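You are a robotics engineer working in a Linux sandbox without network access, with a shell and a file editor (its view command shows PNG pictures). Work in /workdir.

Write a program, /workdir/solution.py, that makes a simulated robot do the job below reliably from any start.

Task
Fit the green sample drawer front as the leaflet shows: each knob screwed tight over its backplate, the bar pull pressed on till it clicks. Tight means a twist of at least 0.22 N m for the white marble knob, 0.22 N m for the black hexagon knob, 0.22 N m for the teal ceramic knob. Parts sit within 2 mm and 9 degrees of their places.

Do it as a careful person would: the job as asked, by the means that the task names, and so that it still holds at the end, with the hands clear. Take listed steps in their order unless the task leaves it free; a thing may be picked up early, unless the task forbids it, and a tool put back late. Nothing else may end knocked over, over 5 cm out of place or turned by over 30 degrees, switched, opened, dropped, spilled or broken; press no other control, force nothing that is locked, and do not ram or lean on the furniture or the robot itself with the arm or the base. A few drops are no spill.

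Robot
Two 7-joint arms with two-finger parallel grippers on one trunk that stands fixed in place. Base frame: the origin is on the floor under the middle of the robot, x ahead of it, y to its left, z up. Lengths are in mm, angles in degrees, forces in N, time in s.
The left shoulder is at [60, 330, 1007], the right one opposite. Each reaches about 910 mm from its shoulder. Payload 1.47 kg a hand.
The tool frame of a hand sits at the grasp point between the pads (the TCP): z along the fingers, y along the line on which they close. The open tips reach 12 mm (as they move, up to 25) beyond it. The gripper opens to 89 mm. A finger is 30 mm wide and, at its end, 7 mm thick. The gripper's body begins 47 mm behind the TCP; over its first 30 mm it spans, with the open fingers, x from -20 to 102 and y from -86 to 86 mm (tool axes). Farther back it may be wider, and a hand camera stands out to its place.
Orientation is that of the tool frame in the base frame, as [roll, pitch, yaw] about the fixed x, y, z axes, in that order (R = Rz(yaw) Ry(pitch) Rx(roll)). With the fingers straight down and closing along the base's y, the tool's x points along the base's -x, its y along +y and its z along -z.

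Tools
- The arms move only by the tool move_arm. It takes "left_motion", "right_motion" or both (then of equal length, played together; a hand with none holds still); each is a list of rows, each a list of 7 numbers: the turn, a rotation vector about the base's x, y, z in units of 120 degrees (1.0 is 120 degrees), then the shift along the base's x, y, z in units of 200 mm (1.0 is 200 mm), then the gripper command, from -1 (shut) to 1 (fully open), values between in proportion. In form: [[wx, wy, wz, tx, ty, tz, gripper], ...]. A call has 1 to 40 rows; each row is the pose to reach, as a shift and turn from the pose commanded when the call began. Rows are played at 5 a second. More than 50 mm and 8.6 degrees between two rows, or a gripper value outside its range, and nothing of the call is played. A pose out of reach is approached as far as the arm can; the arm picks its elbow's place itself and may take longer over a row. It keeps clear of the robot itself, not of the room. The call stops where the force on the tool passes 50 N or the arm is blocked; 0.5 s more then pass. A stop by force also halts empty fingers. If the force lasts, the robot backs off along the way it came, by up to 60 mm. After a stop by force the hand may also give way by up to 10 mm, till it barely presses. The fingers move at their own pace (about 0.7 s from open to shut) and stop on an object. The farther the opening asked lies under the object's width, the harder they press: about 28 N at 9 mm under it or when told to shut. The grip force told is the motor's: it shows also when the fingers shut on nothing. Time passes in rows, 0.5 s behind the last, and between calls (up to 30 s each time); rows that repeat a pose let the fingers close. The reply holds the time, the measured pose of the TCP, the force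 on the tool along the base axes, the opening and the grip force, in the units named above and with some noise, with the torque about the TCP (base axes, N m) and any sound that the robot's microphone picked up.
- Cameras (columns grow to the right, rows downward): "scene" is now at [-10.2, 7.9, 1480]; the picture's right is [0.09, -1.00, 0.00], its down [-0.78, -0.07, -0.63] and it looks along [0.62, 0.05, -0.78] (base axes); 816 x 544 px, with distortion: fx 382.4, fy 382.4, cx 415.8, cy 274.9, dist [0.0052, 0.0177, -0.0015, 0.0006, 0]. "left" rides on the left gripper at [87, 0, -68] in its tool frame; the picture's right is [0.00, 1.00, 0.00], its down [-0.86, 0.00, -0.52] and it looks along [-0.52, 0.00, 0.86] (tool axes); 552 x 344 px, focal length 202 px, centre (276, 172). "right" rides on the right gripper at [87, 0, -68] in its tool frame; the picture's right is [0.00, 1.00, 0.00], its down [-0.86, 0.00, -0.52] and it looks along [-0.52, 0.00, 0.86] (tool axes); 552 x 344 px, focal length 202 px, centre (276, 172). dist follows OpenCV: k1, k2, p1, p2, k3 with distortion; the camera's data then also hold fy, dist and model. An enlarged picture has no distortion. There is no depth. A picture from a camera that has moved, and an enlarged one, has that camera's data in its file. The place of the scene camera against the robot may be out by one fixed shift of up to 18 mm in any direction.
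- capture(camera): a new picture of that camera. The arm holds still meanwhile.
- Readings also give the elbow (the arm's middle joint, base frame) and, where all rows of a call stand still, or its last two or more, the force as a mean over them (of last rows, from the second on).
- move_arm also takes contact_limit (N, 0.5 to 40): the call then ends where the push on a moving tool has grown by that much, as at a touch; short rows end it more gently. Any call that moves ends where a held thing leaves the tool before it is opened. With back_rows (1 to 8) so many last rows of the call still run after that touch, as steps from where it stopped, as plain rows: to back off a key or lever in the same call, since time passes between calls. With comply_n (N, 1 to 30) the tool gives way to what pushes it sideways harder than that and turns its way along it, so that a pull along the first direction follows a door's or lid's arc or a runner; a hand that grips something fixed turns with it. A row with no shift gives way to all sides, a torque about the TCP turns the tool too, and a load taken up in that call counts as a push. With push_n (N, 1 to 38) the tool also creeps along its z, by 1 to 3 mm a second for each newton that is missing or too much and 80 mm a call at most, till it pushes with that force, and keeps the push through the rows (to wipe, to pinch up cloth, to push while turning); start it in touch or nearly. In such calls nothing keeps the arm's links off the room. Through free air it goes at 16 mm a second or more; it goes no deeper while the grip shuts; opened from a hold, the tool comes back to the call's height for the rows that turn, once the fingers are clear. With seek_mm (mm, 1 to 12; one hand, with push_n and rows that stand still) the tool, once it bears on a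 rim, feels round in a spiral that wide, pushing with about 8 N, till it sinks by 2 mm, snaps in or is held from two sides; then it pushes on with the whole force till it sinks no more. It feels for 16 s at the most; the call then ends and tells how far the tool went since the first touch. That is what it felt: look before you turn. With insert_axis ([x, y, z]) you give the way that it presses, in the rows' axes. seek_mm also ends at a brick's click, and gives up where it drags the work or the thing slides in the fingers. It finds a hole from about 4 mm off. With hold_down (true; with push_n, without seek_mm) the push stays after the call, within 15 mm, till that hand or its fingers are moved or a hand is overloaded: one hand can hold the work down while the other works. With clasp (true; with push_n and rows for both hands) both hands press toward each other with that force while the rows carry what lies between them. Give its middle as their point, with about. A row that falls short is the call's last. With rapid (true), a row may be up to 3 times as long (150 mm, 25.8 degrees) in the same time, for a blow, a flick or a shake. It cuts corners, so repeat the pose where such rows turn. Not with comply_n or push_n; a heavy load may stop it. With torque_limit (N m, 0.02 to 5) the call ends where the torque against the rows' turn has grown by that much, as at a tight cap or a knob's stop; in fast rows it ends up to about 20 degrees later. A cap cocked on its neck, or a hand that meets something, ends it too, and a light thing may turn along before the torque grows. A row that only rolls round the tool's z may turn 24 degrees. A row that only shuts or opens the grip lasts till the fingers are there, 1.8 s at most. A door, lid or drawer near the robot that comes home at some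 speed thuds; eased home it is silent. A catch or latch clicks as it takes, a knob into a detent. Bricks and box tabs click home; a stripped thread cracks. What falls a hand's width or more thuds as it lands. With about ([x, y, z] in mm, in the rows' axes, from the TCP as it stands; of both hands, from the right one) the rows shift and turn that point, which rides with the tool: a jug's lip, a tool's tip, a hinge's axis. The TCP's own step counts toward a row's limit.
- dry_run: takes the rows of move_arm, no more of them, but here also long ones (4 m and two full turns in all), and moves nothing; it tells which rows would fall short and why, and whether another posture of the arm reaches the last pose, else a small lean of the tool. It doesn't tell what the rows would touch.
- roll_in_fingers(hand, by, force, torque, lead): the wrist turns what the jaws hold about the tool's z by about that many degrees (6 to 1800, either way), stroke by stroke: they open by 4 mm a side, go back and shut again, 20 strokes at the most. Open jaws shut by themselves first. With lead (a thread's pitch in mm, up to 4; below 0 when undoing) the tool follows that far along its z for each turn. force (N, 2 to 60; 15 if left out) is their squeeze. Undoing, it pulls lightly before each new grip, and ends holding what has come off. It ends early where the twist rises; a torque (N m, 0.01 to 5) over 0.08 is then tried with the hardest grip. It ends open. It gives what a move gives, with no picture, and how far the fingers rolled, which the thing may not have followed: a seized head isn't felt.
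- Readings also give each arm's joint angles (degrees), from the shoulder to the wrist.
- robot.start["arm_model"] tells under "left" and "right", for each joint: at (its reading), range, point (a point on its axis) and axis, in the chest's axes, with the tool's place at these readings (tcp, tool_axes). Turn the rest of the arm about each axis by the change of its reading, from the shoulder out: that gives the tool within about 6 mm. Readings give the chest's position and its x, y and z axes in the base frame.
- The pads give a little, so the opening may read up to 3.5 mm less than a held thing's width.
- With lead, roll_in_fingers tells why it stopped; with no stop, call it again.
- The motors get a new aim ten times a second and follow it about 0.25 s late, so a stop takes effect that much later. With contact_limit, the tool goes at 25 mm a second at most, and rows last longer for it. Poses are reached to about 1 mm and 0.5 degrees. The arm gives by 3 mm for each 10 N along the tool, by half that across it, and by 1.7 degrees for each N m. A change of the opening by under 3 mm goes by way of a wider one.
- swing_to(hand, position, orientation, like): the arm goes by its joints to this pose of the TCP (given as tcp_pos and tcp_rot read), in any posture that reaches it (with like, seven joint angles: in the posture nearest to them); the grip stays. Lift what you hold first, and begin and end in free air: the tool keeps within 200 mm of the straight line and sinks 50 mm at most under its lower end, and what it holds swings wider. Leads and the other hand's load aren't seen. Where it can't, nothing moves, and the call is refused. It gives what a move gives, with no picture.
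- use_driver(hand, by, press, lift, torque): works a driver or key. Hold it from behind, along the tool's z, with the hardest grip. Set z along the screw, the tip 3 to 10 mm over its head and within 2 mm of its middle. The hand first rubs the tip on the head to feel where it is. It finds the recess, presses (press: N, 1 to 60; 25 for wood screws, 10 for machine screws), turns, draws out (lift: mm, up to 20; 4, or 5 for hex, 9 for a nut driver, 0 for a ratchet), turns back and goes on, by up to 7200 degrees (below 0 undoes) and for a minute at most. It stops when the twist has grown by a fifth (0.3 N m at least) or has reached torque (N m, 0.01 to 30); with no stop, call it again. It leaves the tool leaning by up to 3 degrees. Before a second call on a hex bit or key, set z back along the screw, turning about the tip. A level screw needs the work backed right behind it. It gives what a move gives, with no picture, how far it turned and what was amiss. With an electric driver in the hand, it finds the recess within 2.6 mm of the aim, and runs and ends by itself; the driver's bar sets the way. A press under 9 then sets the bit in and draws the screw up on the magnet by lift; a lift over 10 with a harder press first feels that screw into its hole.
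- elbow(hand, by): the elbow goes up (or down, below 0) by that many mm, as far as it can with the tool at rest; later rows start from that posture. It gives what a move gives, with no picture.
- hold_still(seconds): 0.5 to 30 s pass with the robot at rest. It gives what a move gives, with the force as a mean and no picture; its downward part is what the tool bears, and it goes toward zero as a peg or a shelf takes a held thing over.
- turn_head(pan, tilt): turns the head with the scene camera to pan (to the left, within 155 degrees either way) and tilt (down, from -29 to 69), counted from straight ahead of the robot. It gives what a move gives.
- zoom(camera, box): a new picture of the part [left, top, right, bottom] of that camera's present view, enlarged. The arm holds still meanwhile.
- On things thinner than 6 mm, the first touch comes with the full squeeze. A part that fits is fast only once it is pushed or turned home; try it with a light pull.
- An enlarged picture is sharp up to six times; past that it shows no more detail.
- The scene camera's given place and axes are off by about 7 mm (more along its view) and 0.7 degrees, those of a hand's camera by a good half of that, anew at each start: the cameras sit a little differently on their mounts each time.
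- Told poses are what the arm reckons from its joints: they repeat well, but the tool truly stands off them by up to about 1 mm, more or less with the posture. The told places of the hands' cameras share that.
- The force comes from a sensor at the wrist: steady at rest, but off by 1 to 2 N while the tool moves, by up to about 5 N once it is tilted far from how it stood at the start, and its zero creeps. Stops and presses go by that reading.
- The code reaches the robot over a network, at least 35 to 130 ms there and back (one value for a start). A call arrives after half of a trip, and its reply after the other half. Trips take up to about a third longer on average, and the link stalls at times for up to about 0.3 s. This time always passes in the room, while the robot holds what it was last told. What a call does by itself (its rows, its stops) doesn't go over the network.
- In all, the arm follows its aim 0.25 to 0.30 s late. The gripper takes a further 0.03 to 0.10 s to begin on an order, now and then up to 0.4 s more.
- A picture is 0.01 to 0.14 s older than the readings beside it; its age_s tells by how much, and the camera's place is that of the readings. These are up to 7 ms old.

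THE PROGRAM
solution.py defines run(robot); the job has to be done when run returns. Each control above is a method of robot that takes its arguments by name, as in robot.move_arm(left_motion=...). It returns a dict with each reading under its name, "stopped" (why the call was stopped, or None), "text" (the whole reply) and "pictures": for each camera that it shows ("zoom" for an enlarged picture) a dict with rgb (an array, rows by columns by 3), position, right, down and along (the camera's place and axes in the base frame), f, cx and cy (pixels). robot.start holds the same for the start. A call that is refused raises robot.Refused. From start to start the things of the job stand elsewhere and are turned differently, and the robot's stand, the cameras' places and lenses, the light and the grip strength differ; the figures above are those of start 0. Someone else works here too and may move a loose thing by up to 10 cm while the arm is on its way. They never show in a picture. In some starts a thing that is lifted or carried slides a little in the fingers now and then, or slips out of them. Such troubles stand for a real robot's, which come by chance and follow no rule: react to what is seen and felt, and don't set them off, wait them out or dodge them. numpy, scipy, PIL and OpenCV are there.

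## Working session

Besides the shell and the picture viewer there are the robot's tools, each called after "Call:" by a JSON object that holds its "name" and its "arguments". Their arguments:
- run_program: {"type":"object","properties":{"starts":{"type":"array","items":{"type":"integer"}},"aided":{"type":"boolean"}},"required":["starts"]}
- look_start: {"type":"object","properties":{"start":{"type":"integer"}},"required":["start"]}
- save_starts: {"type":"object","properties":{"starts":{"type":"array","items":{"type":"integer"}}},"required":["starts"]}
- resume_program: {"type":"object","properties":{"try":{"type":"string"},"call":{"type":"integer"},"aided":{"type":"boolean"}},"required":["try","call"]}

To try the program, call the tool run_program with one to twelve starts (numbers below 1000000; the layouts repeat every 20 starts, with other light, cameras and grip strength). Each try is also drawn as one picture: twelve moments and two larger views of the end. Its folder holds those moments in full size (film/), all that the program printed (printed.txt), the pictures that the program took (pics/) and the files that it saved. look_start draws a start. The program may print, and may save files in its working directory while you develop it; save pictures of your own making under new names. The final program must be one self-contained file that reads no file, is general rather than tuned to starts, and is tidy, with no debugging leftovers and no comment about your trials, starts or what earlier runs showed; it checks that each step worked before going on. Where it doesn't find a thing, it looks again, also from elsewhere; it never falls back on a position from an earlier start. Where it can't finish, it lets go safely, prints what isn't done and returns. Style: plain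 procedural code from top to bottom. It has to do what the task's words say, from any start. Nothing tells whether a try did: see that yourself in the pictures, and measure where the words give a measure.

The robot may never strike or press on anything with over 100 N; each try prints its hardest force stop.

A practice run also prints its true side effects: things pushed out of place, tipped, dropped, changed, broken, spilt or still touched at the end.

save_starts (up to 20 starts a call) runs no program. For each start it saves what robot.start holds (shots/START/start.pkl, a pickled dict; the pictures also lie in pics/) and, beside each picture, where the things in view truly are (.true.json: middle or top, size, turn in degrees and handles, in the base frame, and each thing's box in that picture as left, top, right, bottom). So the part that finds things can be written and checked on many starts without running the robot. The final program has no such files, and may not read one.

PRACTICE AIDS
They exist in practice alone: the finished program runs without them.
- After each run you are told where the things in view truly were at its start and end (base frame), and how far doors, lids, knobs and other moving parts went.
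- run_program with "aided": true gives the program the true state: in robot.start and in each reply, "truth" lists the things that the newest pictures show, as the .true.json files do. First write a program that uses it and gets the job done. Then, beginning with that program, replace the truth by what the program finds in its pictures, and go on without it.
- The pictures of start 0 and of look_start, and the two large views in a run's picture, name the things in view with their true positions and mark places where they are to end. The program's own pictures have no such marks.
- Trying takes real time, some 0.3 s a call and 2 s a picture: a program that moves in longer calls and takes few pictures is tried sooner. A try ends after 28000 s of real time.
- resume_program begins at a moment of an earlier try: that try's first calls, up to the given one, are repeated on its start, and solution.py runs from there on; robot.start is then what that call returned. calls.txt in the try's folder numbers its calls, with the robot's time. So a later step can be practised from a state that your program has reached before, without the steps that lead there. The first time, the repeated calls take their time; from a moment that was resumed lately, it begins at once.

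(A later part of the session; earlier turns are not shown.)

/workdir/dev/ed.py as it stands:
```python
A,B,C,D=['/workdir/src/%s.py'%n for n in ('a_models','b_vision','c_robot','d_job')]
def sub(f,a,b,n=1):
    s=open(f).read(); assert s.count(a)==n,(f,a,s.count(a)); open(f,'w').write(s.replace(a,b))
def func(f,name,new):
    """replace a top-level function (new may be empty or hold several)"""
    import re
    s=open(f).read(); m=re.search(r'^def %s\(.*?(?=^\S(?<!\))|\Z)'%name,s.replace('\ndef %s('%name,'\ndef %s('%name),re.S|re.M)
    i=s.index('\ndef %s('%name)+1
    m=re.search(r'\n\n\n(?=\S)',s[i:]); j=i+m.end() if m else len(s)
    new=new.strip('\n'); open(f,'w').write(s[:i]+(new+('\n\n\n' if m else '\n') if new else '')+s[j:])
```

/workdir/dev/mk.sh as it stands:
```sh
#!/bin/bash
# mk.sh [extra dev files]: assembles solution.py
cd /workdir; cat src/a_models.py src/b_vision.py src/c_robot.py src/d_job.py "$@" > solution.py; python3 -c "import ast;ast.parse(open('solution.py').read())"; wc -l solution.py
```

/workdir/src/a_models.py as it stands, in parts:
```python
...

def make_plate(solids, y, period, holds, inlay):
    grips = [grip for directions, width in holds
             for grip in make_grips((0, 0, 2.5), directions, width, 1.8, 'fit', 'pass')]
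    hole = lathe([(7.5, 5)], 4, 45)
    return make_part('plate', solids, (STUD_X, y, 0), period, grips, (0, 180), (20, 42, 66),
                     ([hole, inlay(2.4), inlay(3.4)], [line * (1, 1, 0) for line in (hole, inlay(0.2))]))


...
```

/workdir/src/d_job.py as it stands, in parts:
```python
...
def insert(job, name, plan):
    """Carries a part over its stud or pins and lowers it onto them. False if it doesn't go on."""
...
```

```bash
cd /workdir && cut -c1-200 runs/023_start30/printed.txt | grep -v "^ *$"; grep "push_n" runs/023_start30/detail.txt | grep "^      \." | cut -c1-330
```

```text
[ 255 10.6] look_at steppe left 0.84 [652.1 301.2 748.4] err [ 0.6 -0.1 -0.3] tilt 22.7/23 yaw 0.9
[ 255  0.2] make_plan NONE
   ! move_arm stopped in row 21 (left hand): the force on the tool changed by as much as was asked; the commanded pose now lies on the row's lin None {'push_n': 5, 'contact_limit': 14}
[ 278  0.4] drag_clear [150]
[ 284 26.4] survey 0.9 lf [874.  69.] 18 rack True ste [651 300 747] t19 | cop [661 424 755] t0 | whi [ 782 -187  740] t0 | bla [ 579 -256  740] t0 | tea [ 652 -206  740] t0 | bar [ 466 -236  741] t1
[ 317 11.4] look_at steppe left 0.80 [650.4 301.2 748.3] err [ 0.9 -0.  -0.3] tilt 22.4/22 yaw 0.8
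[ 317  0.2] make_plan NONE
   ! move_arm  None {'push_n': 5, 'contact_limit': 14}
[ 340  0.5] drag_clear [150, 15]
[ 346 27.3] survey 0.9 lf [874.  69.] 18 rack True ste [666 301 750] t28 | cop [660 424 755] t0 | whi [ 782 -187  740] t0 | bla [ 579 -256  740] t0 | tea [ 652 -206  740] t0 | bar [ 466 -236  741] t1
[ 380 11.0] look_at steppe left 0.75 [665.5 301.5 750.3] err [ 0.5 -0.3 -0.5] tilt 27.7/28 yaw -2.4
[ 380  0.2] make_plan left goal=spot lean -15 w 76 cost 20.1 place [578.5 219.2 784.5] yaw 0 tilt 15
[ 399  0.0] close_on True left w 76 open 76.0 miss [ 0.3 -0.2  1.3]
[ 404  0.1] look_in_hand None 0.88 [-13.2   0.  -19. ] err [ 0.3  0.2 -0.6] tilt 0.6/1 yaw -0.2
[ 410  0.1] put_down True [570.5 219.1 763.5]
[ 413  0.7] look_at steppe left 0.90 [570.3 218.3 763.4] err [ 0.3 -0.7 -0.6] tilt 0.2/0 yaw -0.3
[ 413  0.1] make_plan left goal=seat lean 0 w 40 cost 2.3 place [649.   99.5 788. ] yaw 0 tilt 0
[ 422  0.0] close_on True left w 40 open 40.0 miss [ 0.2 -0.1  0.1]
   ! move_arm stopped in row 16 (left hand): the held thing left the tool; the commanded pose is now the measured one None {}
[ 427  0.1] travel FAILED left at [650.6  98.9 813.4] for [649.1  99.5 811. ] open 0.0
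[ 427  0.1] insert False foot 25.3 open 0.0
[ 430  0.0] set_down left
[ 430  0.0] put_down False [650.5  98.8 788.7]
[ 435  4.3] survey 0.9 lf [874.  69.] 18 rack True ste [641  97 773] t0 | cop [661 424 755] t0 | whi [ 782 -187  740] t0 | bla [ 579 -256  740] t0 | tea [ 652 -206  740] t0 | bar [ 466 -236  741] t1
[ 445  2.2] look_at steppe left 0.86 [648.7  99.4 762.3] err [-0.3  0.4 -1.7] tilt 0.8/0 yaw -0.1
[ 445  0.1] make_plan left goal=seat lean 0 w 40 cost 4.2 place [649.   99.5 789.4] yaw 0 tilt 0
[ 455  0.0] close_on True left w 40 open 40.0 miss [-0.1  0.3 -0.1]
   follow [-0.1 -0.2  0.3] -0.06 err [ 0.5 -0.8] 0.01
[ 456  0.0] look_in_hand None 0.96 [  0.1  -0.  -25.1] err [-0.2  0.6 -1. ] tilt 0.4/1 yaw 0.1
   ! move_arm  None {'push_n': 5}
   follow [0.1 0.5 0.1] 0.01 err [ 0.7 -0.3] 0.02
[ 464  0.0] look_in_hand None 0.95 [  0.2  -0.  -25.2] err [-0.1  0.9 -0.6] tilt 0.5/1 yaw 0.1
   ! move_arm  None {'push_n': 5}
[ 470  0.2] insert True foot -0.7 open 40.0
   follow [-0.  -0.1 -0.2] -0.00 err [ 0.6 -0.4] 0.02
[ 474  0.2] in_seat steppe True 0.94 off [-0.2 -0.6 -0.7] tilt 0.5 yaw 0.1; err [-0.1  0.1 -1.2] tilt 0.5/0 yaw 0.1
Fitted: stepped nickel backplate
      . 276.6 move l E[ 255  388 1224] J[-23  34  26 110 -20  40  14] {'left_motion': 21, 'push_n': 5, 'contact_limit': 14} pos [606.6, 319.1, 766.9] rot [179.1, -0.5, -0.8] F [-0.2, -1.0, 0.1] open 0.0 stopped in row 21 (left hand): the force on the tool changed by as much as was asked; the commanded pose now lies on the row's 
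      . 338.9 move l E[ 313  381 1155] J[-16  51  25  78 -23  56  14] {'left_motion': 20, 'push_n': 5, 'contact_limit': 14} pos [707.9, 317.5, 774.2] rot [-179.9, 0.2, 0.0] F [-0.7, 0.2, 2.6] open 0.0  
      . 462.6 move l E[ 288  258 1184] J[16 43  7 84 -7 53 26] {'left_motion': 5, 'push_n': 5} pos [649.0, 99.2, 791.4] rot [-179.5, 0.0, 0.1] F [-3.2, 2.6, 5.2] open 40.0  
      . 469.6 move l E[ 289  257 1182] J[16 44  7 84 -7 53 26] {'left_motion': 5, 'push_n': 5} pos [648.9, 99.6, 788.2] rot [-179.1, 0.1, 0.1] F [-2.2, 1.0, 4.4] open 40.0  
```

```bash
cd /workdir && cat > dev/lint.py <<'EOF'
import ast,re,sys
src=open('/workdir/solution.py').read(); tree=ast.parse(src)
for i,l in enumerate(src.split('\n'),1):
    if len(l)>120: print('long',i,len(l),l[:80])
    if l!=l.rstrip(): print('trailing',i)
top=[]
for n in tree.body:
    if isinstance(n,(ast.FunctionDef,ast.ClassDef)): top.append(n.name)
    elif isinstance(n,ast.Assign): top+=[x.id for t in n.targets for x in ast.walk(t) if isinstance(x,ast.Name)]
    elif isinstance(n,(ast.Import,ast.ImportFrom)): top+=[a.asname or a.name for a in n.names]
loads=[x.id for x in ast.walk(tree) if isinstance(x,ast.Name) and isinstance(x.ctx,ast.Load)]
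print('unused top:',[t for t in top if t not in loads]); print('dups',{t for t in top if top.count(t)>1})
import builtins
for f in tree.body:
    if isinstance(f,ast.FunctionDef):
        st={x.id for x in ast.walk(f) if isinstance(x,ast.Name) and isinstance(x.ctx,ast.Store)}|{a.arg for x in ast.walk(f) if isinstance(x,ast.arguments) for a in x.args+([x.vararg] if x.vararg else [])+([x.kwarg] if x.kwarg else [])}|{x.name for x in ast.walk(f) if isinstance(x,(ast.FunctionDef,ast.ExceptHandler)) and x is not f and x.name}
        ld={x.id for x in ast.walk(f) if isinstance(x,ast.Name) and isinstance(x.ctx,ast.Load)}
        if st-ld-{'_'}: print('unused in',f.name,st-ld-{'_'})
        if ld-st-set(top)-set(dir(builtins)): print('undefined in',f.name,ld-st-set(top)-set(dir(builtins)))
        if st&set(top): print('shadows in',f.name,st&set(top))
EOF
dev/mk.sh; python3 dev/lint.py
```

```text
1578 solution.py
unused top: ['run']
dups set()
shadows in make_plate {'holds'}
```

```bash
cd /workdir && python3 - <<'EOF'
import sys; sys.path.insert(0,'dev')
from ed import *
sub(A,"def make_plate(solids, y, period, holds, inlay):\n    grips = [grip for directions, width in holds\n",
"def make_plate(solids, y, period, spans, inlay):\n    \"\"\"spans: (directions, width) across which it can be held; inlay: the line at an inset from its edge.\"\"\"\n    grips = [grip for directions, width in spans\n")
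EOF
dev/mk.sh; python3 dev/lint.py; dev/mk.sh dev/trace.py; rm -rf /tmp/src_024; cp -r src /tmp/src_024; df -h /workdir | tail -1
```

```text
1579 solution.py
unused top: ['run']
dups set()
1674 solution.py
/dev/vda        252G  3.2G   79G   4% /
```

Call:
{"name": "run_program", "arguments": {"starts": [32,33,34,35,36,37,38,39,40,41,42,43], "aided": true}}

```text
start 32: the program ran to its end; ended at 962 s after 338 calls; force stops 0; side effects: none; picture: runs/024_start32/film.png
truly, at the start (base frame, mm): round brass backplate middle [612.0, 404.0, 757.0], turned -92.0 degrees; stepped nickel backplate middle [612.0, 552.0, 757.0], turned -90.0 degrees; copper octagon backplate middle [610.0, 475.0, 757.0], turned -90.0 degrees; white marble knob middle [765.0, -62.0, 755.0], turned -128.0 degrees; black hexagon knob middle [583.0, -329.0, 756.0], turned 129.0 degrees; teal ceramic knob middle [654.0, -134.0, 756.0], turned -79.0 degrees; brass bar pull middle [467.0, -178.0, 756.0], turned -58.0 degrees; sample drawer front middle [565.0, 150.0, 761.0], turned -90.0 degrees
truly, at the end (base frame, mm): round brass backplate middle [598.0, 264.0, 766.0], turned -91.0 degrees; stepped nickel backplate middle [598.0, 149.0, 766.0], turned -90.0 degrees; copper octagon backplate middle [597.0, 34.0, 766.0], turned -90.0 degrees; white marble knob middle [598.0, 264.0, 784.0], turned -144.0 degrees; black hexagon knob middle [598.0, 149.0, 785.0], turned 154.0 degrees; teal ceramic knob middle [598.0, 34.0, 785.0], turned -110.0 degrees; brass bar pull middle [517.0, 149.0, 781.0], turned -90.0 degrees
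                                                                                                                                                                                                                                                                                                                                                                                                                                                                                                                                                                                                                                                                                                                                                                                                                                                                                                                                                                                                                                                                                                                                                                                                                                                                                                                                                                                                                                                                                                                                                                                                                                                                                                                                                                                                                                                                                                                                                                                                                                                                                                                                                                                                                                                                                                                                                                                                                                                                                                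                                                                                       
END 7 962.3

start 33: the program ran to its end; ended at 1100 s after 421 calls; force stops 0; side effects: none; picture: runs/024_start33/film.png
truly, at the start (base frame, mm): round brass backplate middle [610.0, 303.0, 757.0], turned -90.0 degrees; stepped nickel backplate middle [610.0, 447.0, 757.0], turned -90.0 degrees; copper octagon backplate middle [610.0, 375.0, 757.0], turned -90.0 degrees; white marble knob middle [695.0, -178.0, 755.0], turned 9.0 degrees; black hexagon knob middle [564.0, -382.0, 756.0], turned -76.0 degrees; teal ceramic knob middle [517.0, -227.0, 756.0], turned -98.0 degrees; brass bar pull middle [440.0, -250.0, 756.0], turned -106.0 degrees; sample drawer front middle [565.0, 50.0, 761.0], turned -90.0 degrees
truly, at the end (base frame, mm): round brass backplate middle [598.0, 164.0, 766.0], turned -90.0 degrees; stepped nickel backplate middle [598.0, 49.0, 766.0], turned -90.0 degrees; copper octagon backplate middle [598.0, -66.0, 766.0], turned -90.0 degrees; white marble knob middle [598.0, 164.0, 784.0], turned 160.0 degrees; black hexagon knob middle [598.0, 49.0, 785.0], turned -31.0 degrees; teal ceramic knob middle [598.0, -66.0, 785.0], turned -122.0 degrees; brass bar pull middle [517.0, 49.0, 781.0], turned -90.0 degrees
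                                                                                                                                                                                                                                                                                                                                                                                                                                                                                                                                                                                                                                                                                                                                                                                                                                                                                                                                                                                                                                                                                                                                                                                                                                                                                                                                                                                                                                                                                                                                                                                                                                                                                                                                                                                                                                                                                                                                                                                                                                                                                                                                                                                                                                                                                                                                                                                                                                                                                                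                                                                                      
END 7 1099.5

start 34: the program ran to its end; ended at 901 s after 311 calls; force stops 0; side effects: none; picture: runs/024_start34/film.png
truly, at the start (base frame, mm): round brass backplate middle [660.0, 303.0, 757.0], turned -90.0 degrees; stepped nickel backplate middle [660.0, 448.0, 757.0], turned -89.0 degrees; copper octagon backplate middle [660.0, 375.0, 757.0], turned -90.0 degrees; white marble knob middle [593.0, -207.0, 755.0], turned -113.0 degrees; black hexagon knob middle [752.0, -274.0, 756.0], turned -163.0 degrees; teal ceramic knob middle [665.0, -253.0, 756.0], turned -177.0 degrees; brass bar pull middle [499.0, -230.0, 756.0], turned -113.0 degrees; sample drawer front middle [615.0, 50.0, 761.0], turned -90.0 degrees
truly, at the end (base frame, mm): round brass backplate middle [648.0, 165.0, 766.0], turned -90.0 degrees; stepped nickel backplate middle [648.0, 50.0, 766.0], turned -90.0 degrees; copper octagon backplate middle [649.0, -64.0, 766.0], turned -90.0 degrees; white marble knob middle [648.0, 165.0, 784.0], turned -112.0 degrees; black hexagon knob middle [648.0, 50.0, 785.0], turned 150.0 degrees; teal ceramic knob middle [648.0, -65.0, 785.0], turned 159.0 degrees; brass bar pull middle [567.0, 50.0, 781.0], turned -90.0 degrees
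                                                                                                                                                                                                                                                                                                                                                                                                                                                                                                                                                                                                                                                                                                                                                                                                                                                                                                                                                                                                                                                                                                                                                                                                                                                                                                                                                                                                                                                                                                                                                                                                                                                                                                                                                                                                                                                                                                                                                                                                                                                                                                                                                                                                                                                                                                                                                                                                                                                                                                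                                                                                       
END 7 901.3

start 35: the program ran to its end; ended at 891 s after 313 calls; force stops 0; side effects: none; picture: runs/024_start35/film.png
truly, at the start (base frame, mm): round brass backplate middle [610.0, 303.0, 757.0], turned -90.0 degrees; stepped nickel backplate middle [599.0, 445.0, 757.0], turned -84.0 degrees; copper octagon backplate middle [610.0, 375.0, 757.0], turned -90.0 degrees; white marble knob middle [632.0, -289.0, 755.0], turned -86.0 degrees; black hexagon knob middle [535.0, -346.0, 756.0], turned -64.0 degrees; teal ceramic knob middle [753.0, -152.0, 756.0], turned -148.0 degrees; brass bar pull middle [450.0, -234.0, 756.0], turned -92.0 degrees; sample drawer front middle [565.0, 50.0, 761.0], turned -90.0 degrees
truly, at the end (base frame, mm): round brass backplate middle [599.0, 164.0, 766.0], turned -89.0 degrees; stepped nickel backplate middle [599.0, 49.0, 766.0], turned -90.0 degrees; copper octagon backplate middle [599.0, -66.0, 766.0], turned -90.0 degrees; white marble knob middle [599.0, 164.0, 784.0], turned -55.0 degrees; black hexagon knob middle [599.0, 49.0, 785.0], turned -91.0 degrees; teal ceramic knob middle [599.0, -66.0, 785.0], turned -171.0 degrees; brass bar pull middle [518.0, 49.0, 781.0], turned -90.0 degrees
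                                                                                                                                                                                                                                                                                                                                                                                                                                                                                                                                                                                                                                                                                                                                                                                                                                                                                                                                                                                                                                                                                                                                                                                                                                                                                                                                                                                                                                                                                                                                                                                                                                                                                                                                                                                                                                                                                                                                                                                                                                                                                                                                                                                                                                                                                                                                                                                                                                                                                                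                                                                                       
END 7 890.6

start 36: the program ran to its end; ended at 883 s after 294 calls; force stops 0; side effects: none; picture: runs/024_start36/film.png
truly, at the start (base frame, mm): round brass backplate middle [610.0, 203.0, 757.0], turned -90.0 degrees; stepped nickel backplate middle [610.0, 347.0, 757.0], turned -90.0 degrees; copper octagon backplate middle [610.0, 275.0, 757.0], turned -90.0 degrees; white marble knob middle [560.0, -331.0, 755.0], turned 103.0 degrees; black hexagon knob middle [732.0, -389.0, 756.0], turned -159.0 degrees; teal ceramic knob middle [683.0, -314.0, 756.0], turned 25.0 degrees; brass bar pull middle [477.0, -339.0, 756.0], turned -56.0 degrees; sample drawer front middle [565.0, -50.0, 761.0], turned -90.0 degrees
truly, at the end (base frame, mm): round brass backplate middle [599.0, 65.0, 766.0], turned -91.0 degrees; stepped nickel backplate middle [599.0, -50.0, 766.0], turned -90.0 degrees; copper octagon backplate middle [599.0, -165.0, 766.0], turned -90.0 degrees; white marble knob middle [599.0, 65.0, 784.0], turned 80.0 degrees; black hexagon knob middle [599.0, -50.0, 785.0], turned 149.0 degrees; teal ceramic knob middle [599.0, -165.0, 785.0], turned -2.0 degrees; brass bar pull middle [518.0, -50.0, 781.0], turned 90.0 degrees
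                                                                                                                                                                                                                                                                                                                                                                                                                                                                                                                                                                                                                                                                                                                                                                                                                                                                                                                                                                                                                                                                                                                                                                                                                                                                                                                                                                                                                                                                                                                                                                                                                                                                                                                                                                                                                                                                                                                                                                                                                                                                                                                                                                                                                                                                                                                                                                                                                                                                                                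                                                                                       
END 7 883.3

start 37: the program ran to its end; ended at 1021 s after 356 calls; force stops 0; side effects: none; picture: runs/024_start37/film.png
truly, at the start (base frame, mm): round brass backplate middle [712.0, 355.0, 757.0], turned -91.0 degrees; stepped nickel backplate middle [710.0, 498.0, 757.0], turned -89.0 degrees; copper octagon backplate middle [710.0, 425.0, 757.0], turned -90.0 degrees; white marble knob middle [692.0, -268.0, 755.0], turned -90.0 degrees; black hexagon knob middle [747.0, -293.0, 756.0], turned 101.0 degrees; teal ceramic knob middle [678.0, -189.0, 756.0], turned -105.0 degrees; brass bar pull middle [621.0, -209.0, 756.0], turned -85.0 degrees; sample drawer front middle [665.0, 100.0, 761.0], turned -90.0 degrees
truly, at the end (base frame, mm): round brass backplate middle [699.0, 215.0, 766.0], turned -89.0 degrees; stepped nickel backplate middle [699.0, 100.0, 766.0], turned -90.0 degrees; copper octagon backplate middle [698.0, -15.0, 766.0], turned -90.0 degrees; white marble knob middle [699.0, 215.0, 784.0], turned -88.0 degrees; black hexagon knob middle [699.0, 100.0, 785.0], turned 150.0 degrees; teal ceramic knob middle [699.0, -15.0, 785.0], turned -131.0 degrees; brass bar pull middle [618.0, 100.0, 781.0], turned -90.0 degrees
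                                                                                                                                                                                                                                                                                                                                                                                                                                                                                                                                                                                                                                                                                                                                                                                                                                                                                                                                                                                                                                                                                                                                                                                                                                                                                                                                                                                                                                                                                                                                                                                                                                                                                                                                                                                                                                                                                                                                                                                                                                                                                                                                                                                                                                                                                                                                                                                                                                                                                                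                                                                                      
END 7 1020.8

start 38: the program ran to its end; ended at 1419 s after 607 calls; force stops 0; side effects: none; picture: runs/024_start38/film.png
truly, at the start (base frame, mm): round brass backplate middle [660.0, 303.0, 757.0], turned -90.0 degrees; stepped nickel backplate middle [664.0, 447.0, 757.0], turned -89.0 degrees; copper octagon backplate middle [660.0, 375.0, 757.0], turned -90.0 degrees; white marble knob middle [650.0, -285.0, 755.0], turned -104.0 degrees; black hexagon knob middle [765.0, -332.0, 756.0], turned 109.0 degrees; teal ceramic knob middle [716.0, -247.0, 756.0], turned -23.0 degrees; brass bar pull middle [485.0, -255.0, 756.0], turned -76.0 degrees
truly, at the end (base frame, mm): round brass backplate middle [648.0, 165.0, 766.0], turned 0.0 degrees; stepped nickel backplate middle [647.0, 49.0, 766.0], turned -90.0 degrees; copper octagon backplate middle [647.0, -66.0, 766.0], turned -90.0 degrees; white marble knob middle [647.0, 164.0, 784.0], turned -89.0 degrees; black hexagon knob middle [647.0, 49.0, 785.0], turned 89.0 degrees; teal ceramic knob middle [647.0, -66.0, 785.0], turned -48.0 degrees; brass bar pull middle [566.0, 49.0, 781.0], turned -90.0 degrees
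                                                                                                                                                                                                                                                                                                                                                                                                                                                                                                                                                                                                                                                                                                                                                                                                                                                                                                                                                                                                                                                                                                                                                                                                                                                                                                                                                                                                                                                                                                                                                                                                                                                                                                                                                                                                                                                                                                                                                                                                                                                                                                                                                                                                                                                                                                                                                                                                                                                                                                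                                                                                      
END 7 1418.5

start 39: the program ran to its end; ended at 946 s after 330 calls; force stops 0; side effects: none; picture: runs/024_start39/film.png
truly, at the start (base frame, mm): round brass backplate middle [660.0, 353.0, 757.0], turned -90.0 degrees; stepped nickel backplate middle [660.0, 497.0, 757.0], turned -88.0 degrees; copper octagon backplate middle [660.0, 425.0, 757.0], turned -90.0 degrees; white marble knob middle [660.0, -236.0, 755.0], turned 118.0 degrees; black hexagon knob middle [551.0, -364.0, 756.0], turned -63.0 degrees; teal ceramic knob middle [664.0, -142.0, 756.0], turned -84.0 degrees; brass bar pull middle [515.0, -226.0, 756.0], turned -106.0 degrees; sample drawer front middle [615.0, 100.0, 761.0], turned -90.0 degrees
truly, at the end (base frame, mm): round brass backplate middle [649.0, 215.0, 766.0], turned -89.0 degrees; stepped nickel backplate middle [649.0, 100.0, 766.0], turned -90.0 degrees; copper octagon backplate middle [649.0, -15.0, 766.0], turned -90.0 degrees; white marble knob middle [649.0, 215.0, 784.0], turned 118.0 degrees; black hexagon knob middle [649.0, 100.0, 785.0], turned -33.0 degrees; teal ceramic knob middle [649.0, -15.0, 785.0], turned -111.0 degrees; brass bar pull middle [568.0, 101.0, 781.0], turned -90.0 degrees
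                                                                                                                                                                                                                                                                                                                                                                                                                                                                                                                                                                                                                                                                                                                                                                                                                                                                                                                                                                                                                                                                                                                                                                                                                                                                                                                                                                                                                                                                                                                                                                                                                                                                                                                                                                                                                                                                                                                                                                                                                                                                                                                                                                                                                                                                                                                                                                                                                                                                                                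                                                                                       
END 7 946.3

start 40: the program ran to its end; ended at 921 s after 325 calls; force stops 0; side effects: none; picture: runs/024_start40/film.png
truly, at the start (base frame, mm): round brass backplate middle [660.0, 353.0, 757.0], turned -90.0 degrees; stepped nickel backplate middle [660.0, 495.0, 757.0], turned -87.0 degrees; copper octagon backplate middle [660.0, 425.0, 757.0], turned -90.0 degrees; white marble knob middle [809.0, -223.0, 755.0], turned -97.0 degrees; black hexagon knob middle [553.0, -350.0, 756.0], turned 46.0 degrees; teal ceramic knob middle [653.0, -184.0, 756.0], turned -51.0 degrees; brass bar pull middle [569.0, -241.0, 756.0], turned -100.0 degrees; sample drawer front middle [615.0, 100.0, 761.0], turned -90.0 degrees
truly, at the end (base frame, mm): round brass backplate middle [649.0, 214.0, 766.0], turned -90.0 degrees; stepped nickel backplate middle [649.0, 99.0, 766.0], turned -90.0 degrees; copper octagon backplate middle [649.0, -15.0, 766.0], turned -90.0 degrees; white marble knob middle [649.0, 215.0, 784.0], turned -88.0 degrees; black hexagon knob middle [649.0, 100.0, 785.0], turned 35.0 degrees; teal ceramic knob middle [649.0, -15.0, 785.0], turned -77.0 degrees; brass bar pull middle [568.0, 100.0, 781.0], turned -90.0 degrees
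                                                                                                                                                                                                                                                                                                                                                                                                                                                                                                                                                                                                                                                                                                                                                                                                                                                                                                                                                                                                                                                                                                                                                                                                                                                                                                                                                                                                                                                                                                                                                                                                                                                                                                                                                                                                                                                                                                                                                                                                                                                                                                                                                                                                                                                                                                                                                                                                                                                                                                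                                                                                       
END 7 920.7

start 41: the program ran to its end; ended at 218 s after 143 calls; force stops 0; side effects: none; picture: runs/024_start41/film.png
truly, at the start (base frame, mm): round brass backplate middle [660.0, 253.0, 757.0], turned -90.0 degrees; stepped nickel backplate middle [654.0, 403.0, 757.0], turned -93.0 degrees; copper octagon backplate middle [661.0, 324.0, 757.0], turned -95.0 degrees; white marble knob middle [632.0, -368.0, 755.0], turned -128.0 degrees; black hexagon knob middle [569.0, -461.0, 756.0], turned 12.0 degrees; teal ceramic knob middle [662.0, -297.0, 756.0], turned -61.0 degrees; brass bar pull middle [496.0, -272.0, 756.0], turned 131.0 degrees; sample drawer front middle [615.0, 0.0, 761.0], turned -90.0 degrees
truly, at the end (base frame, mm): round brass backplate middle [648.0, 116.0, 766.0], turned -90.0 degrees; stepped nickel backplate middle [648.0, 1.0, 766.0], turned -95.0 degrees; copper octagon backplate middle [661.0, 324.0, 757.0], turned -95.0 degrees; white marble knob middle [632.0, -368.0, 755.0], turned -128.0 degrees; black hexagon knob middle [569.0, -461.0, 756.0], turned 12.0 degrees; teal ceramic knob middle [662.0, -297.0, 756.0], turned -61.0 degrees; brass bar pull middle [496.0, -272.0, 756.0], turned 131.0 degrees
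                                                                                                                                                                                                                                                                                                                                                                                                                                                                                                                                                                                                                                                                                                                                                                                                                                                                                                                                                                                                                                                                                                                                                                                                                                                                                                                                                                                                                                                                                                                                                                                                                                                                                                                                                                                                                                                                                                                                                                                                                                                                                                                                                                                                                                                                                                                                                                                                                                                                                                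                                                                                       
END 1 217.8

start 42: the program ran to its end; ended at 973 s after 348 calls; force stops 0; side effects: none; picture: runs/024_start42/film.png
truly, at the start (base frame, mm): round brass backplate middle [710.0, 303.0, 757.0], turned -90.0 degrees; stepped nickel backplate middle [710.0, 447.0, 757.0], turned -90.0 degrees; copper octagon backplate middle [710.0, 375.0, 757.0], turned -90.0 degrees; white marble knob middle [835.0, -291.0, 755.0], turned -128.0 degrees; black hexagon knob middle [656.0, -348.0, 756.0], turned 71.0 degrees; teal ceramic knob middle [817.0, -168.0, 756.0], turned -103.0 degrees; brass bar pull middle [579.0, -288.0, 756.0], turned -75.0 degrees; sample drawer front middle [665.0, 50.0, 761.0], turned -90.0 degrees
truly, at the end (base frame, mm): round brass backplate middle [700.0, 164.0, 766.0], turned -90.0 degrees; stepped nickel backplate middle [699.0, 49.0, 766.0], turned -90.0 degrees; copper octagon backplate middle [699.0, -66.0, 766.0], turned -90.0 degrees; white marble knob middle [699.0, 164.0, 784.0], turned -117.0 degrees; black hexagon knob middle [699.0, 49.0, 785.0], turned 89.0 degrees; teal ceramic knob middle [699.0, -66.0, 785.0], turned -97.0 degrees; brass bar pull middle [618.0, 49.0, 781.0], turned -90.0 degrees
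                                                                                                                                                                                                                                                                                                                                                                                                                                                                                                                                                                                                                                                                                                                                                                                                                                                                                                                                                                                                                                                                                                                                                                                                                                                                                                                                                                                                                                                                                                                                                                                                                                                                                                                                                                                                                                                                                                                                                                                                                                                                                                                                                                                                                                                                                                                                                                                                                                                                                                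                                                                                       
END 7 972.6

start 43: the program ran to its end; ended at 955 s after 328 calls; force stops 0; side effects: none; picture: runs/024_start43/film.png
truly, at the start (base frame, mm): round brass backplate middle [660.0, 403.0, 757.0], turned -90.0 degrees; stepped nickel backplate middle [659.0, 543.0, 757.0], turned -85.0 degrees; copper octagon backplate middle [660.0, 475.0, 757.0], turned -90.0 degrees; white marble knob middle [648.0, -190.0, 755.0], turned -118.0 degrees; black hexagon knob middle [550.0, -232.0, 756.0], turned -50.0 degrees; teal ceramic knob middle [653.0, -108.0, 756.0], turned -93.0 degrees; brass bar pull middle [467.0, -137.0, 756.0], turned -58.0 degrees; sample drawer front middle [615.0, 150.0, 761.0], turned -90.0 degrees
truly, at the end (base frame, mm): round brass backplate middle [649.0, 264.0, 766.0], turned -91.0 degrees; stepped nickel backplate middle [649.0, 150.0, 766.0], turned -90.0 degrees; copper octagon backplate middle [649.0, 35.0, 766.0], turned -90.0 degrees; white marble knob middle [649.0, 265.0, 784.0], turned -121.0 degrees; black hexagon knob middle [649.0, 150.0, 785.0], turned -33.0 degrees; teal ceramic knob middle [649.0, 35.0, 785.0], turned -120.0 degrees; brass bar pull middle [568.0, 150.0, 781.0], turned -90.0 degrees
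                                                                                                                                                                                                                                                                                                                                                                                                                                                                                                                                                                                                                                                                                                                                                                                                                                                                                                                                                                                                                                                                                                                                                                                                                                                                                                                                                                                                                                                                                                                                                                                                                                                                                                                                                                                                                                                                                                                                                                                                                                                                                                                                                                                                                                                                                                                                                                                                                                                                                                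                                                                                       
END 7 954.6
```

```bash
cd /workdir && cut -c1-220 runs/024_start41/printed.txt | grep -v "^ *$"; grep "^      \." runs/024_start41/detail.txt | tail -32 | cut -c1-300
```

```text
[  45  1.2] calibrate_hand left [616.3   0.9 763.7] yaw 0.03 mount [ 2.5 -0.9 -5.9]
[  88  1.5] calibrate_hand right [617.2   2.1 764.8] yaw 0.11 mount [3.8 1.3 3.3]
[  94 15.0] survey 0.89 lf [818. -97.] 1 rack True rou [661 256 756] t0 | ste [654 406 756] t0 | cop [662 327 756] t0 | whi [ 635 -366  741] t0 | bla [ 572 -460  741] t0 | tea [ 665 -295  741] t0 | bar [ 499 -270  741] t
[ 115  0.5] look_at round  left 0.97 [660.8 253.9 753.9] err [ 0.8  0.9 -1.1] tilt 0.0/0 yaw 0.3
[ 115  0.7] make_plan left goal=seat lean 0 w 52 cost 3.0 place [661.2 112.8 786.9] yaw -15 tilt 0
[ 123  0.0] close_on True left w 52 open 51.9 miss [ 0.8 -0.4  0.5]
   ! move_arm stopped in row 2 (left hand): the held thing left the tool; the commanded pose is now the measured one None {}
[ 126  0.1] travel FAILED left at [672.9 250.1 811.6] for [662.1 112.5 810.4] open 0.0
[ 126  0.1] insert False foot 23.1 open 0.0
[ 128  0.0] set_down left
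[ 128  0.0] put_down False [660.4 253.3 787.9]
[ 133  5.2] survey 0.88 lf [818. -97.] 1 rack True rou [660 259 756] t0 | ste [654 406 756] t0 | cop [662 327 756] t0 | whi [ 635 -366  741] t0 | bla [ 572 -460  741] t0 | tea [ 665 -295  741] t0 | bar [ 499 -270  741] t
[ 144  0.5] look_at round  left 0.97 [659.9 257.  753.9] err [ 0.9  1.  -1.1] tilt 0.1/0 yaw -0.1
[ 144  0.7] make_plan left goal=seat lean 0 w 52 cost 3.8 place [639.3 109.9 786.9] yaw 30 tilt 0
[ 152  0.0] close_on True left w 52 open 51.9 miss [-0.2  0.4  0. ]
   follow [-0.4 -0.2 -0. ] -0.01 err [0.9 0.7] 0.02
[ 156  0.1] look_in_hand None 0.80 [ 12.4   0.  -22.8] err [ 1.  -0.  -0.6] tilt 0.4/0 yaw 0.1
   ! move_arm  None {'push_n': 5}
[ 163  0.2] insert True foot 0.5 open 51.9
   follow [-0.1  0.1 -0.1] -0.02 err [0.8 0.8] 0.00
[ 168  0.1] in_seat round  True 0.98 off [-0.   0.3 -0.5] tilt 0.1 yaw 0.6; err [ 0.2  1.1 -1. ] tilt 0.1/0 yaw 0.6
Fitted: round brass backplate
[ 172  0.9] look_at steppe left 0.91 [655.2 404.1 754.8] err [ 1.2  1.1 -0.2] tilt 0.3/0 yaw -0.2
[ 172  0.1] make_plan left goal=seat lean 0 w 40 cost 2.8 place [649.2   0.8 789. ] yaw 0 tilt 0
[ 179  0.0] close_on True left w 40 open 39.9 miss [-0.6  0.2 -0.9]
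   follow [-0.1  0.1  0.1] 0.01 err [0.7 0.9] 0.01
[ 186  0.0] look_in_hand None 0.96 [ -0.1  -0.  -24.7] err [ 0.6  0.1 -0.7] tilt 0.5/1 yaw 0.4
[ 190  0.1] insert False foot 10.8 open 5.7
[ 193  0.0] set_down left
[ 193  0.0] put_down False [649.    0.8 774.7]
[ 199  4.0] survey 0.89 lf [818. -97.] 1 rack True ste [642   3 774] t0 | cop [662 327 756] t0 | whi [ 635 -366  741] t0 | bla [ 572 -460  741] t0 | tea [ 665 -295  741] t0 | bar [ 499 -270  741] t1
[ 209  2.1] look_at steppe left 0.89 [648.3   2.1 762. ] err [ 0.4  1.1 -2. ] tilt 1.4/0 yaw 0.2
[ 209  0.2] make_plan NONE
Stopped: the stepped nickel backplate lies where no hand can get at it
Not done: stepped nickel backplate, copper octagon backplate, white marble knob, black hexagon knob, teal ceramic knob, bar pull
END 1 217.8
      . 156.5 move l E[ 286  292 1197] J[  5  41  20  88 -16  54  60] {'left_motion': 1} pos [639.3, 108.8, 809.7] rot [179.9, 0.1, 30.1] F [-0.2, -0.1, -0.7] open 51.9  
      . 157.5 move l E[ 286  294 1197] J[  4  41  21  89 -16  53  60] {'left_motion': 1} pos [637.8, 109.7, 806.3] rot [179.5, 0.4, 29.6] F [-0.2, 0.0, -0.9] open 51.9  
      . 158.3 move l E[ 287  292 1196] J[  5  41  20  88 -16  54  60] {'left_motion': 1} pos [639.1, 110.0, 805.4] rot [-180.0, 0.2, 30.1] F [-0.5, -0.1, -0.8] open 51.9  
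      . 161.8 move l E[ 292  290 1190] J[  5  42  20  89 -16  52  60] {'left_motion': 15, 'contact_limit': 6} pos [639.0, 109.9, 789.2] rot [-180.0, 0.2, 30.1] F [-0.5, -0.1, 0.0] open 51.9 stopped in row 15 (left hand): the force on the tool changed by as much as was asked; the commanded pose now l
      . 163.4 move l E[ 292  290 1189] J[  6  43  19  89 -17  52  61] {'left_motion': 5, 'push_n': 5} pos [638.8, 109.7, 787.0] rot [-180.0, 0.1, 30.1] F [-1.1, 0.0, 1.8] open 51.9  
      . 164.8 move l E[ 293  290 1188] J[  6  43  19  89 -17  51  61] {'left_motion': 3} pos [639.0, 109.7, 786.0] rot [-180.0, 0.1, 30.1] F [-0.2, 0.2, -0.3] open 66.0  
      . 166.3 move l E[ 276  292 1208] J[  5  38  20  87 -14  58  59] {'left_motion': 4} pos [638.9, 110.0, 840.8] rot [179.9, 0.1, 30.1] F [0.0, 0.0, -0.4] open 66.0  
      . 167.9 move l E[ 276  292 1208] J[  5  38  20  87 -14  58  59] {'left_motion': 3} pos [639.2, 109.9, 841.2] rot [179.9, 0.1, 30.1] F [0.0, -0.1, -0.3] open 88.8  
      . 170.8 move l E[ 253  400 1223] J[-26  34  22  93 -15  56   2] {'left_motion': 8} pos [653.9, 406.7, 845.0] rot [179.9, 0.1, 0.1] F [-0.1, -0.1, 0.0] open 88.8  
      . 171.7 move l E[ 252  400 1223] J[-26  34  22  93 -15  56   2] {'left_motion': 1} pos [653.8, 406.4, 846.0] rot [-180.0, 0.0, 0.1] F [0.0, 0.2, -0.3] open 88.8  
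      . 174.3 move l E[ 253  400 1223] J[-26  34  22  93 -15  56   2] {'left_motion': 3} pos [654.8, 406.5, 846.0] rot [179.9, 0.1, 0.1] F [-0.2, 0.2, -0.2] open 54.0  
      . 175.3 move l E[ 263  404 1212] J[-25  37  22  95 -17  51   0] {'left_motion': 1} pos [654.4, 403.9, 810.4] rot [180.0, -0.1, -3.3] F [-0.1, 0.2, 0.1] open 54.0  
      . 176.1 move l E[ 269  405 1206] J[-25  39  21  96 -17  48   0] {'left_motion': 1} pos [655.7, 403.9, 791.7] rot [180.0, -0.7, -3.2] F [-0.1, -0.2, 0.3] open 54.0  
      . 177.4 move l E[ 274  406 1200] J[-24  40  21  95 -18  48   1] {'left_motion': 3, 'contact_limit': 5} pos [654.6, 404.3, 778.3] rot [180.0, -0.1, -3.3] F [-0.1, 0.2, 0.0] open 54.0  
      . 179.0 move l E[ 273  406 1200] J[-24  40  21  95 -18  48   1] {'left_motion': 3} pos [654.5, 404.3, 779.4] rot [180.0, -0.1, -3.3] F [0.2, 0.3, 0.4] open 39.9  
      . 180.0 move l E[ 263  402 1213] J[-25  37  22  95 -16  52   0] {'left_motion': 2} pos [654.6, 404.2, 812.2] rot [180.0, -0.1, -3.3] F [0.0, -0.1, -0.6] open 39.9  
      . 185.3 move l E[ 308  238 1144] J[ 16  53  22  66 -20  64  39] {'left_motion': 23} pos [649.1, 1.4, 812.5] rot [-179.5, 0.0, 0.0] F [-0.2, 0.1, -0.9] open 39.9  
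      . 186.2 move l E[ 308  239 1145] J[ 16  53  22  67 -19  64  38] {'left_motion': 1} pos [647.7, 0.1, 810.5] rot [179.9, 0.1, 0.0] F [-0.4, 0.0, -1.1] open 39.9  
      . 187.2 move l E[ 309  239 1142] J[ 16  54  22  66 -20  64  38] {'left_motion': 1} pos [650.1, 0.3, 807.8] rot [179.9, 0.1, -0.5] F [0.2, -0.1, -0.6] open 39.9  
      . 188.0 move l E[ 308  238 1143] J[ 16  53  22  67 -20  64  38] {'left_motion': 1} pos [648.8, 1.6, 807.7] rot [-179.6, 0.0, -0.5] F [-0.1, -0.2, -0.9] open 39.9  
      . 190.5 move l E[ 310  237 1139] J[ 16  54  22  67 -20  63  38] {'left_motion': 15, 'contact_limit': 6} pos [649.1, 0.6, 799.4] rot [-179.6, 0.0, -0.5] F [-0.2, 0.1, 0.4] open 5.7 stopped in row 9 (left hand): the force on the tool changed by as much as was asked; the commanded pose now lies o
      . 191.9 move l E[ 310  237 1140] J[ 16  54  22  67 -20  63  38] {'left_motion': 3} pos [648.9, 1.5, 799.4] rot [-179.6, 0.0, -0.5] F [0.0, 0.2, 0.2] open 32.1  
      . 193.3 move l E[ 300  239 1157] J[ 16  50  22  64 -18  69  37] {'left_motion': 4} pos [648.2, 1.2, 854.3] rot [-179.6, 0.1, -0.6] F [-0.3, 0.2, 0.0] open 32.1  
      . 194.6 move l E[ 295  238 1164] J[ 17  49  22  61 -18  74  36] {'left_motion': 3} pos [648.6, 1.6, 890.5] rot [-179.7, 0.1, -0.6] F [-0.4, 0.0, -0.3] open 32.1  
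      . 198.2 move l E[ -54  295 1280] J[-18 -34  -1 122  -1  92 -19] {'left_motion': 15} pos [340.2, 429.8, 1120.1] rot [-179.8, 0.0, -0.1] F [0.0, 0.2, 0.2] open 32.1  
      . 199.0 move l E[ -54  295 1280] J[-18 -34  -1 122  -1  92 -19] {'left_motion': 1} pos [340.1, 429.8, 1120.1] rot [-179.7, 0.2, -0.1] F [-0.3, 0.0, 0.0] open 32.1  
      . 204.9 move l E[ -53  296 1280] J[-18 -34  -2 122  -1  92 -19] {'left_motion': 3} pos [340.0, 429.9, 1120.1] rot [179.8, 0.2, 0.0] F [-0.3, 0.2, -0.1] open 88.8  
      . 208.6 move l E[ 293  242 1169] J[ 16  47  22  67 -17  68   8] {'left_motion': 15} pos [642.1, 3.2, 863.9] rot [-179.6, -0.1, -29.7] F [0.1, 0.2, 0.5] open 88.8  
      . 209.4 move l E[ 294  243 1169] J[ 16  47  22  68 -17  68   8] {'left_motion': 1} pos [641.1, 2.6, 861.7] rot [180.0, -0.2, -30.2] F [-0.3, 0.1, 0.0] open 88.8  
      . 213.1 move l E[ 289  243 1175] J[ 16  46  22  65 -17  71   7] {'left_motion': 2} pos [641.6, 2.8, 891.5] rot [-180.0, -0.2, -30.3] F [-0.6, 0.3, -0.2] open 88.8  
      . 216.9 move l E[ -53  294 1280] J[-18 -34  -1 122   0  92 -19] {'left_motion': 15} pos [339.6, 430.7, 1119.5] rot [179.6, 0.0, 0.3] F [-0.2, 0.5, 0.2] open 88.8  
      . 217.8 move l E[ -54  294 1280] J[-18 -34  -1 122  -1  92 -19] {'left_motion': 1} pos [339.8, 428.9, 1120.6] rot [-179.8, 0.1, -0.3] F [-0.2, 0.6, 0.3] open 88.8  
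```

View /workdir/runs/024_start41/film.png

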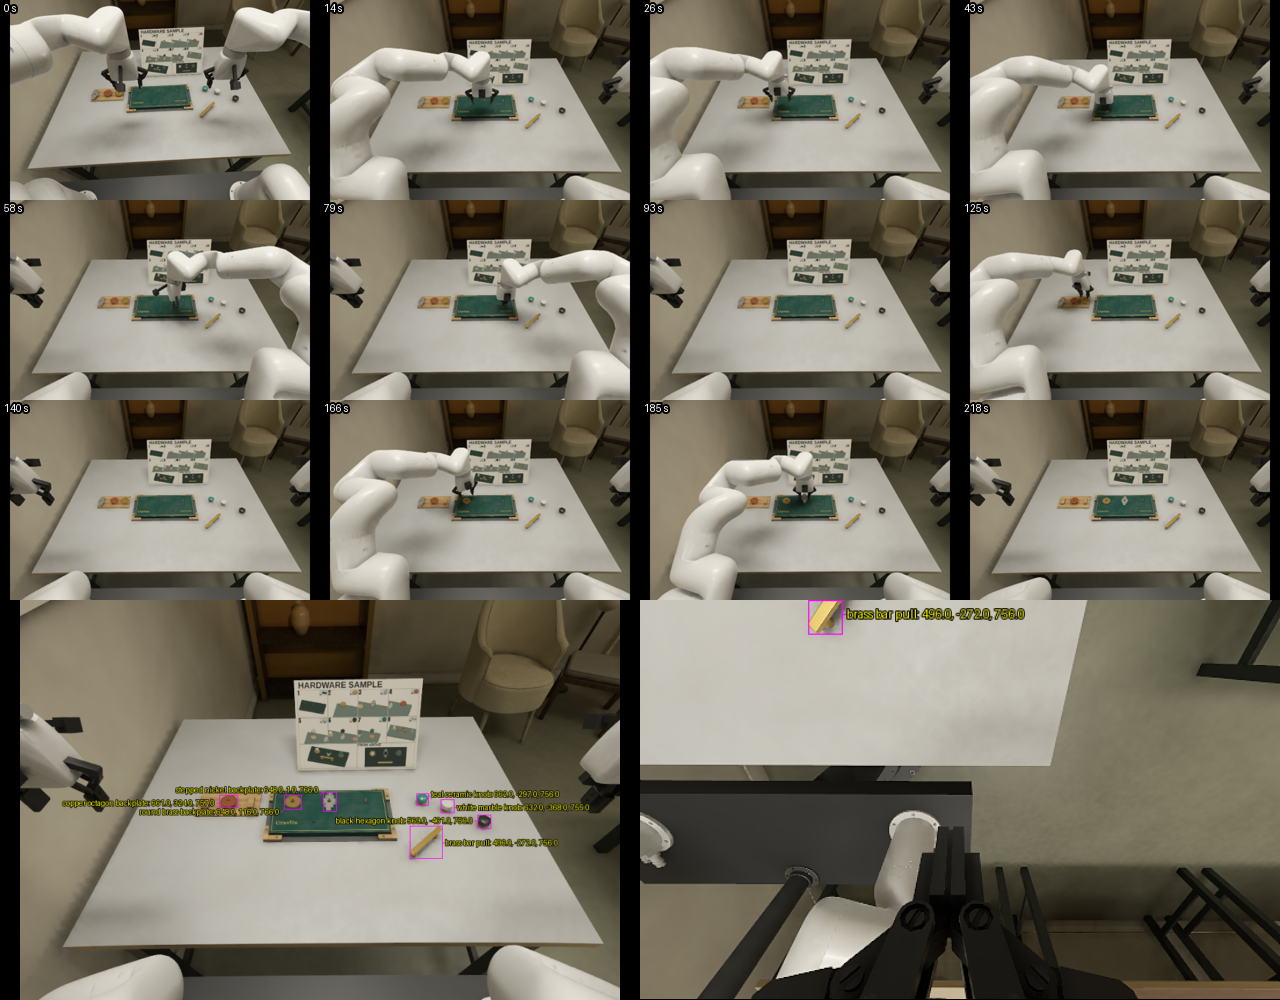

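```bash
cd /workdir && for s in 32 33 34 35 36 37 39 40 42 43; do echo "== $s"; grep -E "False|None 0\.[0-9]+ \[ *[0-9]{3}|NONE|FAILED|seek|survey|sweep|drag|REFUSED|swing_home|NOFIT|goal=(spot|hand)|crack|thud|in_seat.* None" runs/024_start$s/printed.txt | tail -n +2 | cut -c1-170; done
```

```text
== 32
   ! move_arm  None {'push_n': 8, 'seek_mm': 4}
[ 251  1.1] make_plan right goal=spot lean -15 w 34 cost 3.8 place [517.2 246.7 800.6] yaw 40 tilt 15
[ 483  1.0] make_plan right goal=spot lean 0 w 32 cost 0.6 place [520.  149.3 801.3] yaw 40 tilt 0
[ 514  0.0] swing_home right
[ 962  0.0] swing_home left
== 33
[ 126  0.1] travel FAILED left at [598.3 163.6 810.7] for [598.2 164.2 810.1] open 0.0
[ 126  0.1] insert False foot 22.5 open 0.0
[ 129  0.0] put_down False [598.1 163.8 787. ]
[ 134  6.9] survey 0.89 lf [765. 128.] 20 rack True rou [602 227 764] t0 | ste [608 447 756] t1 | cop [609 375 755] t1 | whi [ 695 -178  740] t0 | bla [ 563 -383  740] t0
   ! move_arm  None {'push_n': 8, 'seek_mm': 4}
[ 281  1.0] look_at white  None 0.25 [ 694.6 -177.7  740.3] err [-80.4  17.3   0.3] tilt 0.1/0 yaw 0.0
[ 288  3.6] survey 0.89 lf [765. 128.] 20 rack True whi [ 775 -196  740] t0 | bla [ 563 -383  740] t0 | tea [ 516 -227  740] t0 | bar [ 439 -250  740] t0
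[ 297  1.1] make_plan right goal=spot lean -10 w 34 cost 2.1 place [517.1 168.4 801.2] yaw 40 tilt 10
[ 310  0.0] travel FAILED right at [662.9 -39.2 823.8] for [517.1 168.4 813.2] open 0.0
[ 314  0.0] put_down False [665.5 -38.2 786.6]
[ 319 14.3] survey 0.89 lf [765. 128.] 20 rack True whi [706 -45 747] t38 | bla [ 563 -383  740] t0 | tea [ 516 -227  740] t0 | bar [ 439 -250  740] t0
[ 338  0.7] make_plan left goal=spot lean 35 w 34 cost 12.6 place [528.  190.1 798.7] yaw 0 tilt 35
[ 577  0.0] travel FAILED right at [ 563.7 -382.2  824.3] for [598.1  49.8 824.9] open 0.0
[ 577  0.0] insert False foot 22.4 open 0.0
[ 580  0.0] put_down False [ 563.3 -381.5  786.4]
[ 584  7.6] survey 0.89 lf [765. 128.] 20 rack True bla [ 503 -419  772] t180 | tea [ 516 -227  740] t0 | bar [ 439 -250  740] t0
[ 597  0.7] make_plan right goal=hand lean -180 w 22 cost 13.8 place [490.   0. 870.] yaw 45 tilt 85
== 34
[ 212  2.2] make_plan right goal=spot lean 0 w 34 cost 0.9 place [570.3  51.9 800.7] yaw 40 tilt 0
[ 261  0.1] in_seat round  None 0.47 off [-0.   0.4 -0.4] tilt 0.1 yaw -0.4; err [-0.1  0.7 -0.9] tilt 0.1/0 yaw -0.4
   ! move_arm stopped in row 5 (right hand): it sank and bears again, or is held from two sides; the commanded pose is now the measured one None {'push_n': 8, 'seek_mm': 
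== 35
[ 202  2.0] make_plan right goal=spot lean 0 w 34 cost 0.6 place [521.6 149.9 801.2] yaw 40 tilt 0
[ 248  0.1] in_seat round  None 0.50 off [-0.1  0.  -0.1] tilt 0.1 yaw 0.7; err [ 1.4 -0.8 -0.6] tilt 0.1/0 yaw -0.3
[ 443  0.0] close_on False right w 32 open 50.1 miss [-0.1 -0.5 -0.6]
[ 444  0.1] take False
[ 448  3.2] survey 0.85 lf [818. 149.] -7 rack True bla [ 596 -313  740] t0 | tea [ 755 -152  740] t0 | bar [ 450 -234  741] t1
== 36
[ 185  0.5] make_plan left goal=spot lean 0 w 50 cost 0.6 place [ 520.5 -149.1  786.8] yaw -40 tilt 0
== 37
   ! move_arm stopped in row 5 (left hand): it sank and bears again, or is held from two sides; the commanded pose is now the measured one None {'push_n': 8, 'seek_mm': 4
[ 199  0.5] make_plan left goal=spot lean 0 w 50 cost 0.6 place [621.1 -19.6 787.6] yaw -40 tilt 0
   ! move_arm  None {'push_n': 8, 'seek_mm': 4}
[ 285  1.8] make_plan right goal=spot lean 0 w 34 cost 1.4 place [621.2   0.4 801.6] yaw 40 tilt 0
[ 335  0.1] in_seat round  None 0.48 off [-1.  -0.6 -0.3] tilt 0.2 yaw 1.8; err [ 0.9 -1.6 -0.7] tilt 0.2/0 yaw 1.1
[ 529  1.1] make_plan right goal=spot lean -5 w 32 cost 1.3 place [620.1  -0.5 801.6] yaw 40 tilt 5
   ! move_arm stopped in row 5 (right hand): it sank and bears again, or is held from two sides; the commanded pose is now the measured one snap {'push_n': 8, 'seek_mm': 
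== 39
[ 231  1.9] make_plan right goal=spot lean 0 w 34 cost 1.0 place [571.3 100.3 801.4] yaw 40 tilt 0
[ 469  0.9] make_plan right goal=spot lean 0 w 32 cost 0.7 place [571.3 100.3 801.5] yaw 40 tilt 0
== 40
[ 211  1.1] make_plan right goal=spot lean -15 w 34 cost 3.9 place [567.9 197.4 800.4] yaw 40 tilt 15
[ 447  0.9] make_plan right goal=spot lean 0 w 32 cost 1.1 place [570.8 100.  801.1] yaw 40 tilt 0
[ 674  0.8] look_at teal c None 0.00 [ 652.7 -184.3  739.7] err [-4.3 54.7 -0.3] tilt 0.1/0 yaw 0.0
[ 681  2.3] survey 0.87 lf [864. 228.] -9 rack True tea [ 657 -240  740] t0 | bar [ 568 -242  740] t1
== 42
[ 177  0.4] make_plan left goal=spot lean -5 w 50 cost 0.8 place [619.1 -50.1 786.8] yaw -40 tilt 5
[ 238  1.1] make_plan right goal=spot lean -20 w 34 cost 5.2 place [616.8 165.4 799.9] yaw 40 tilt 20
[ 478  0.9] make_plan right goal=spot lean -5 w 32 cost 0.8 place [619.6  47.9 800.9] yaw 40 tilt 5
[ 714  0.9] make_plan right goal=spot lean -20 w 34.5 cost 5.1 place [636.4 -74.7 799.9] yaw 40 tilt 20
== 43
   ! move_arm  None {'push_n': 8, 'seek_mm': 4}
[ 243  1.9] make_plan right goal=spot lean 0 w 34 cost 1.3 place [590.4  50.4 800.9] yaw 40 tilt 0
[ 477  1.1] make_plan right goal=spot lean 0 w 32 cost 0.7 place [590.4  50.4 801. ] yaw 40 tilt 0
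[ 955  0.0] swing_home left
```

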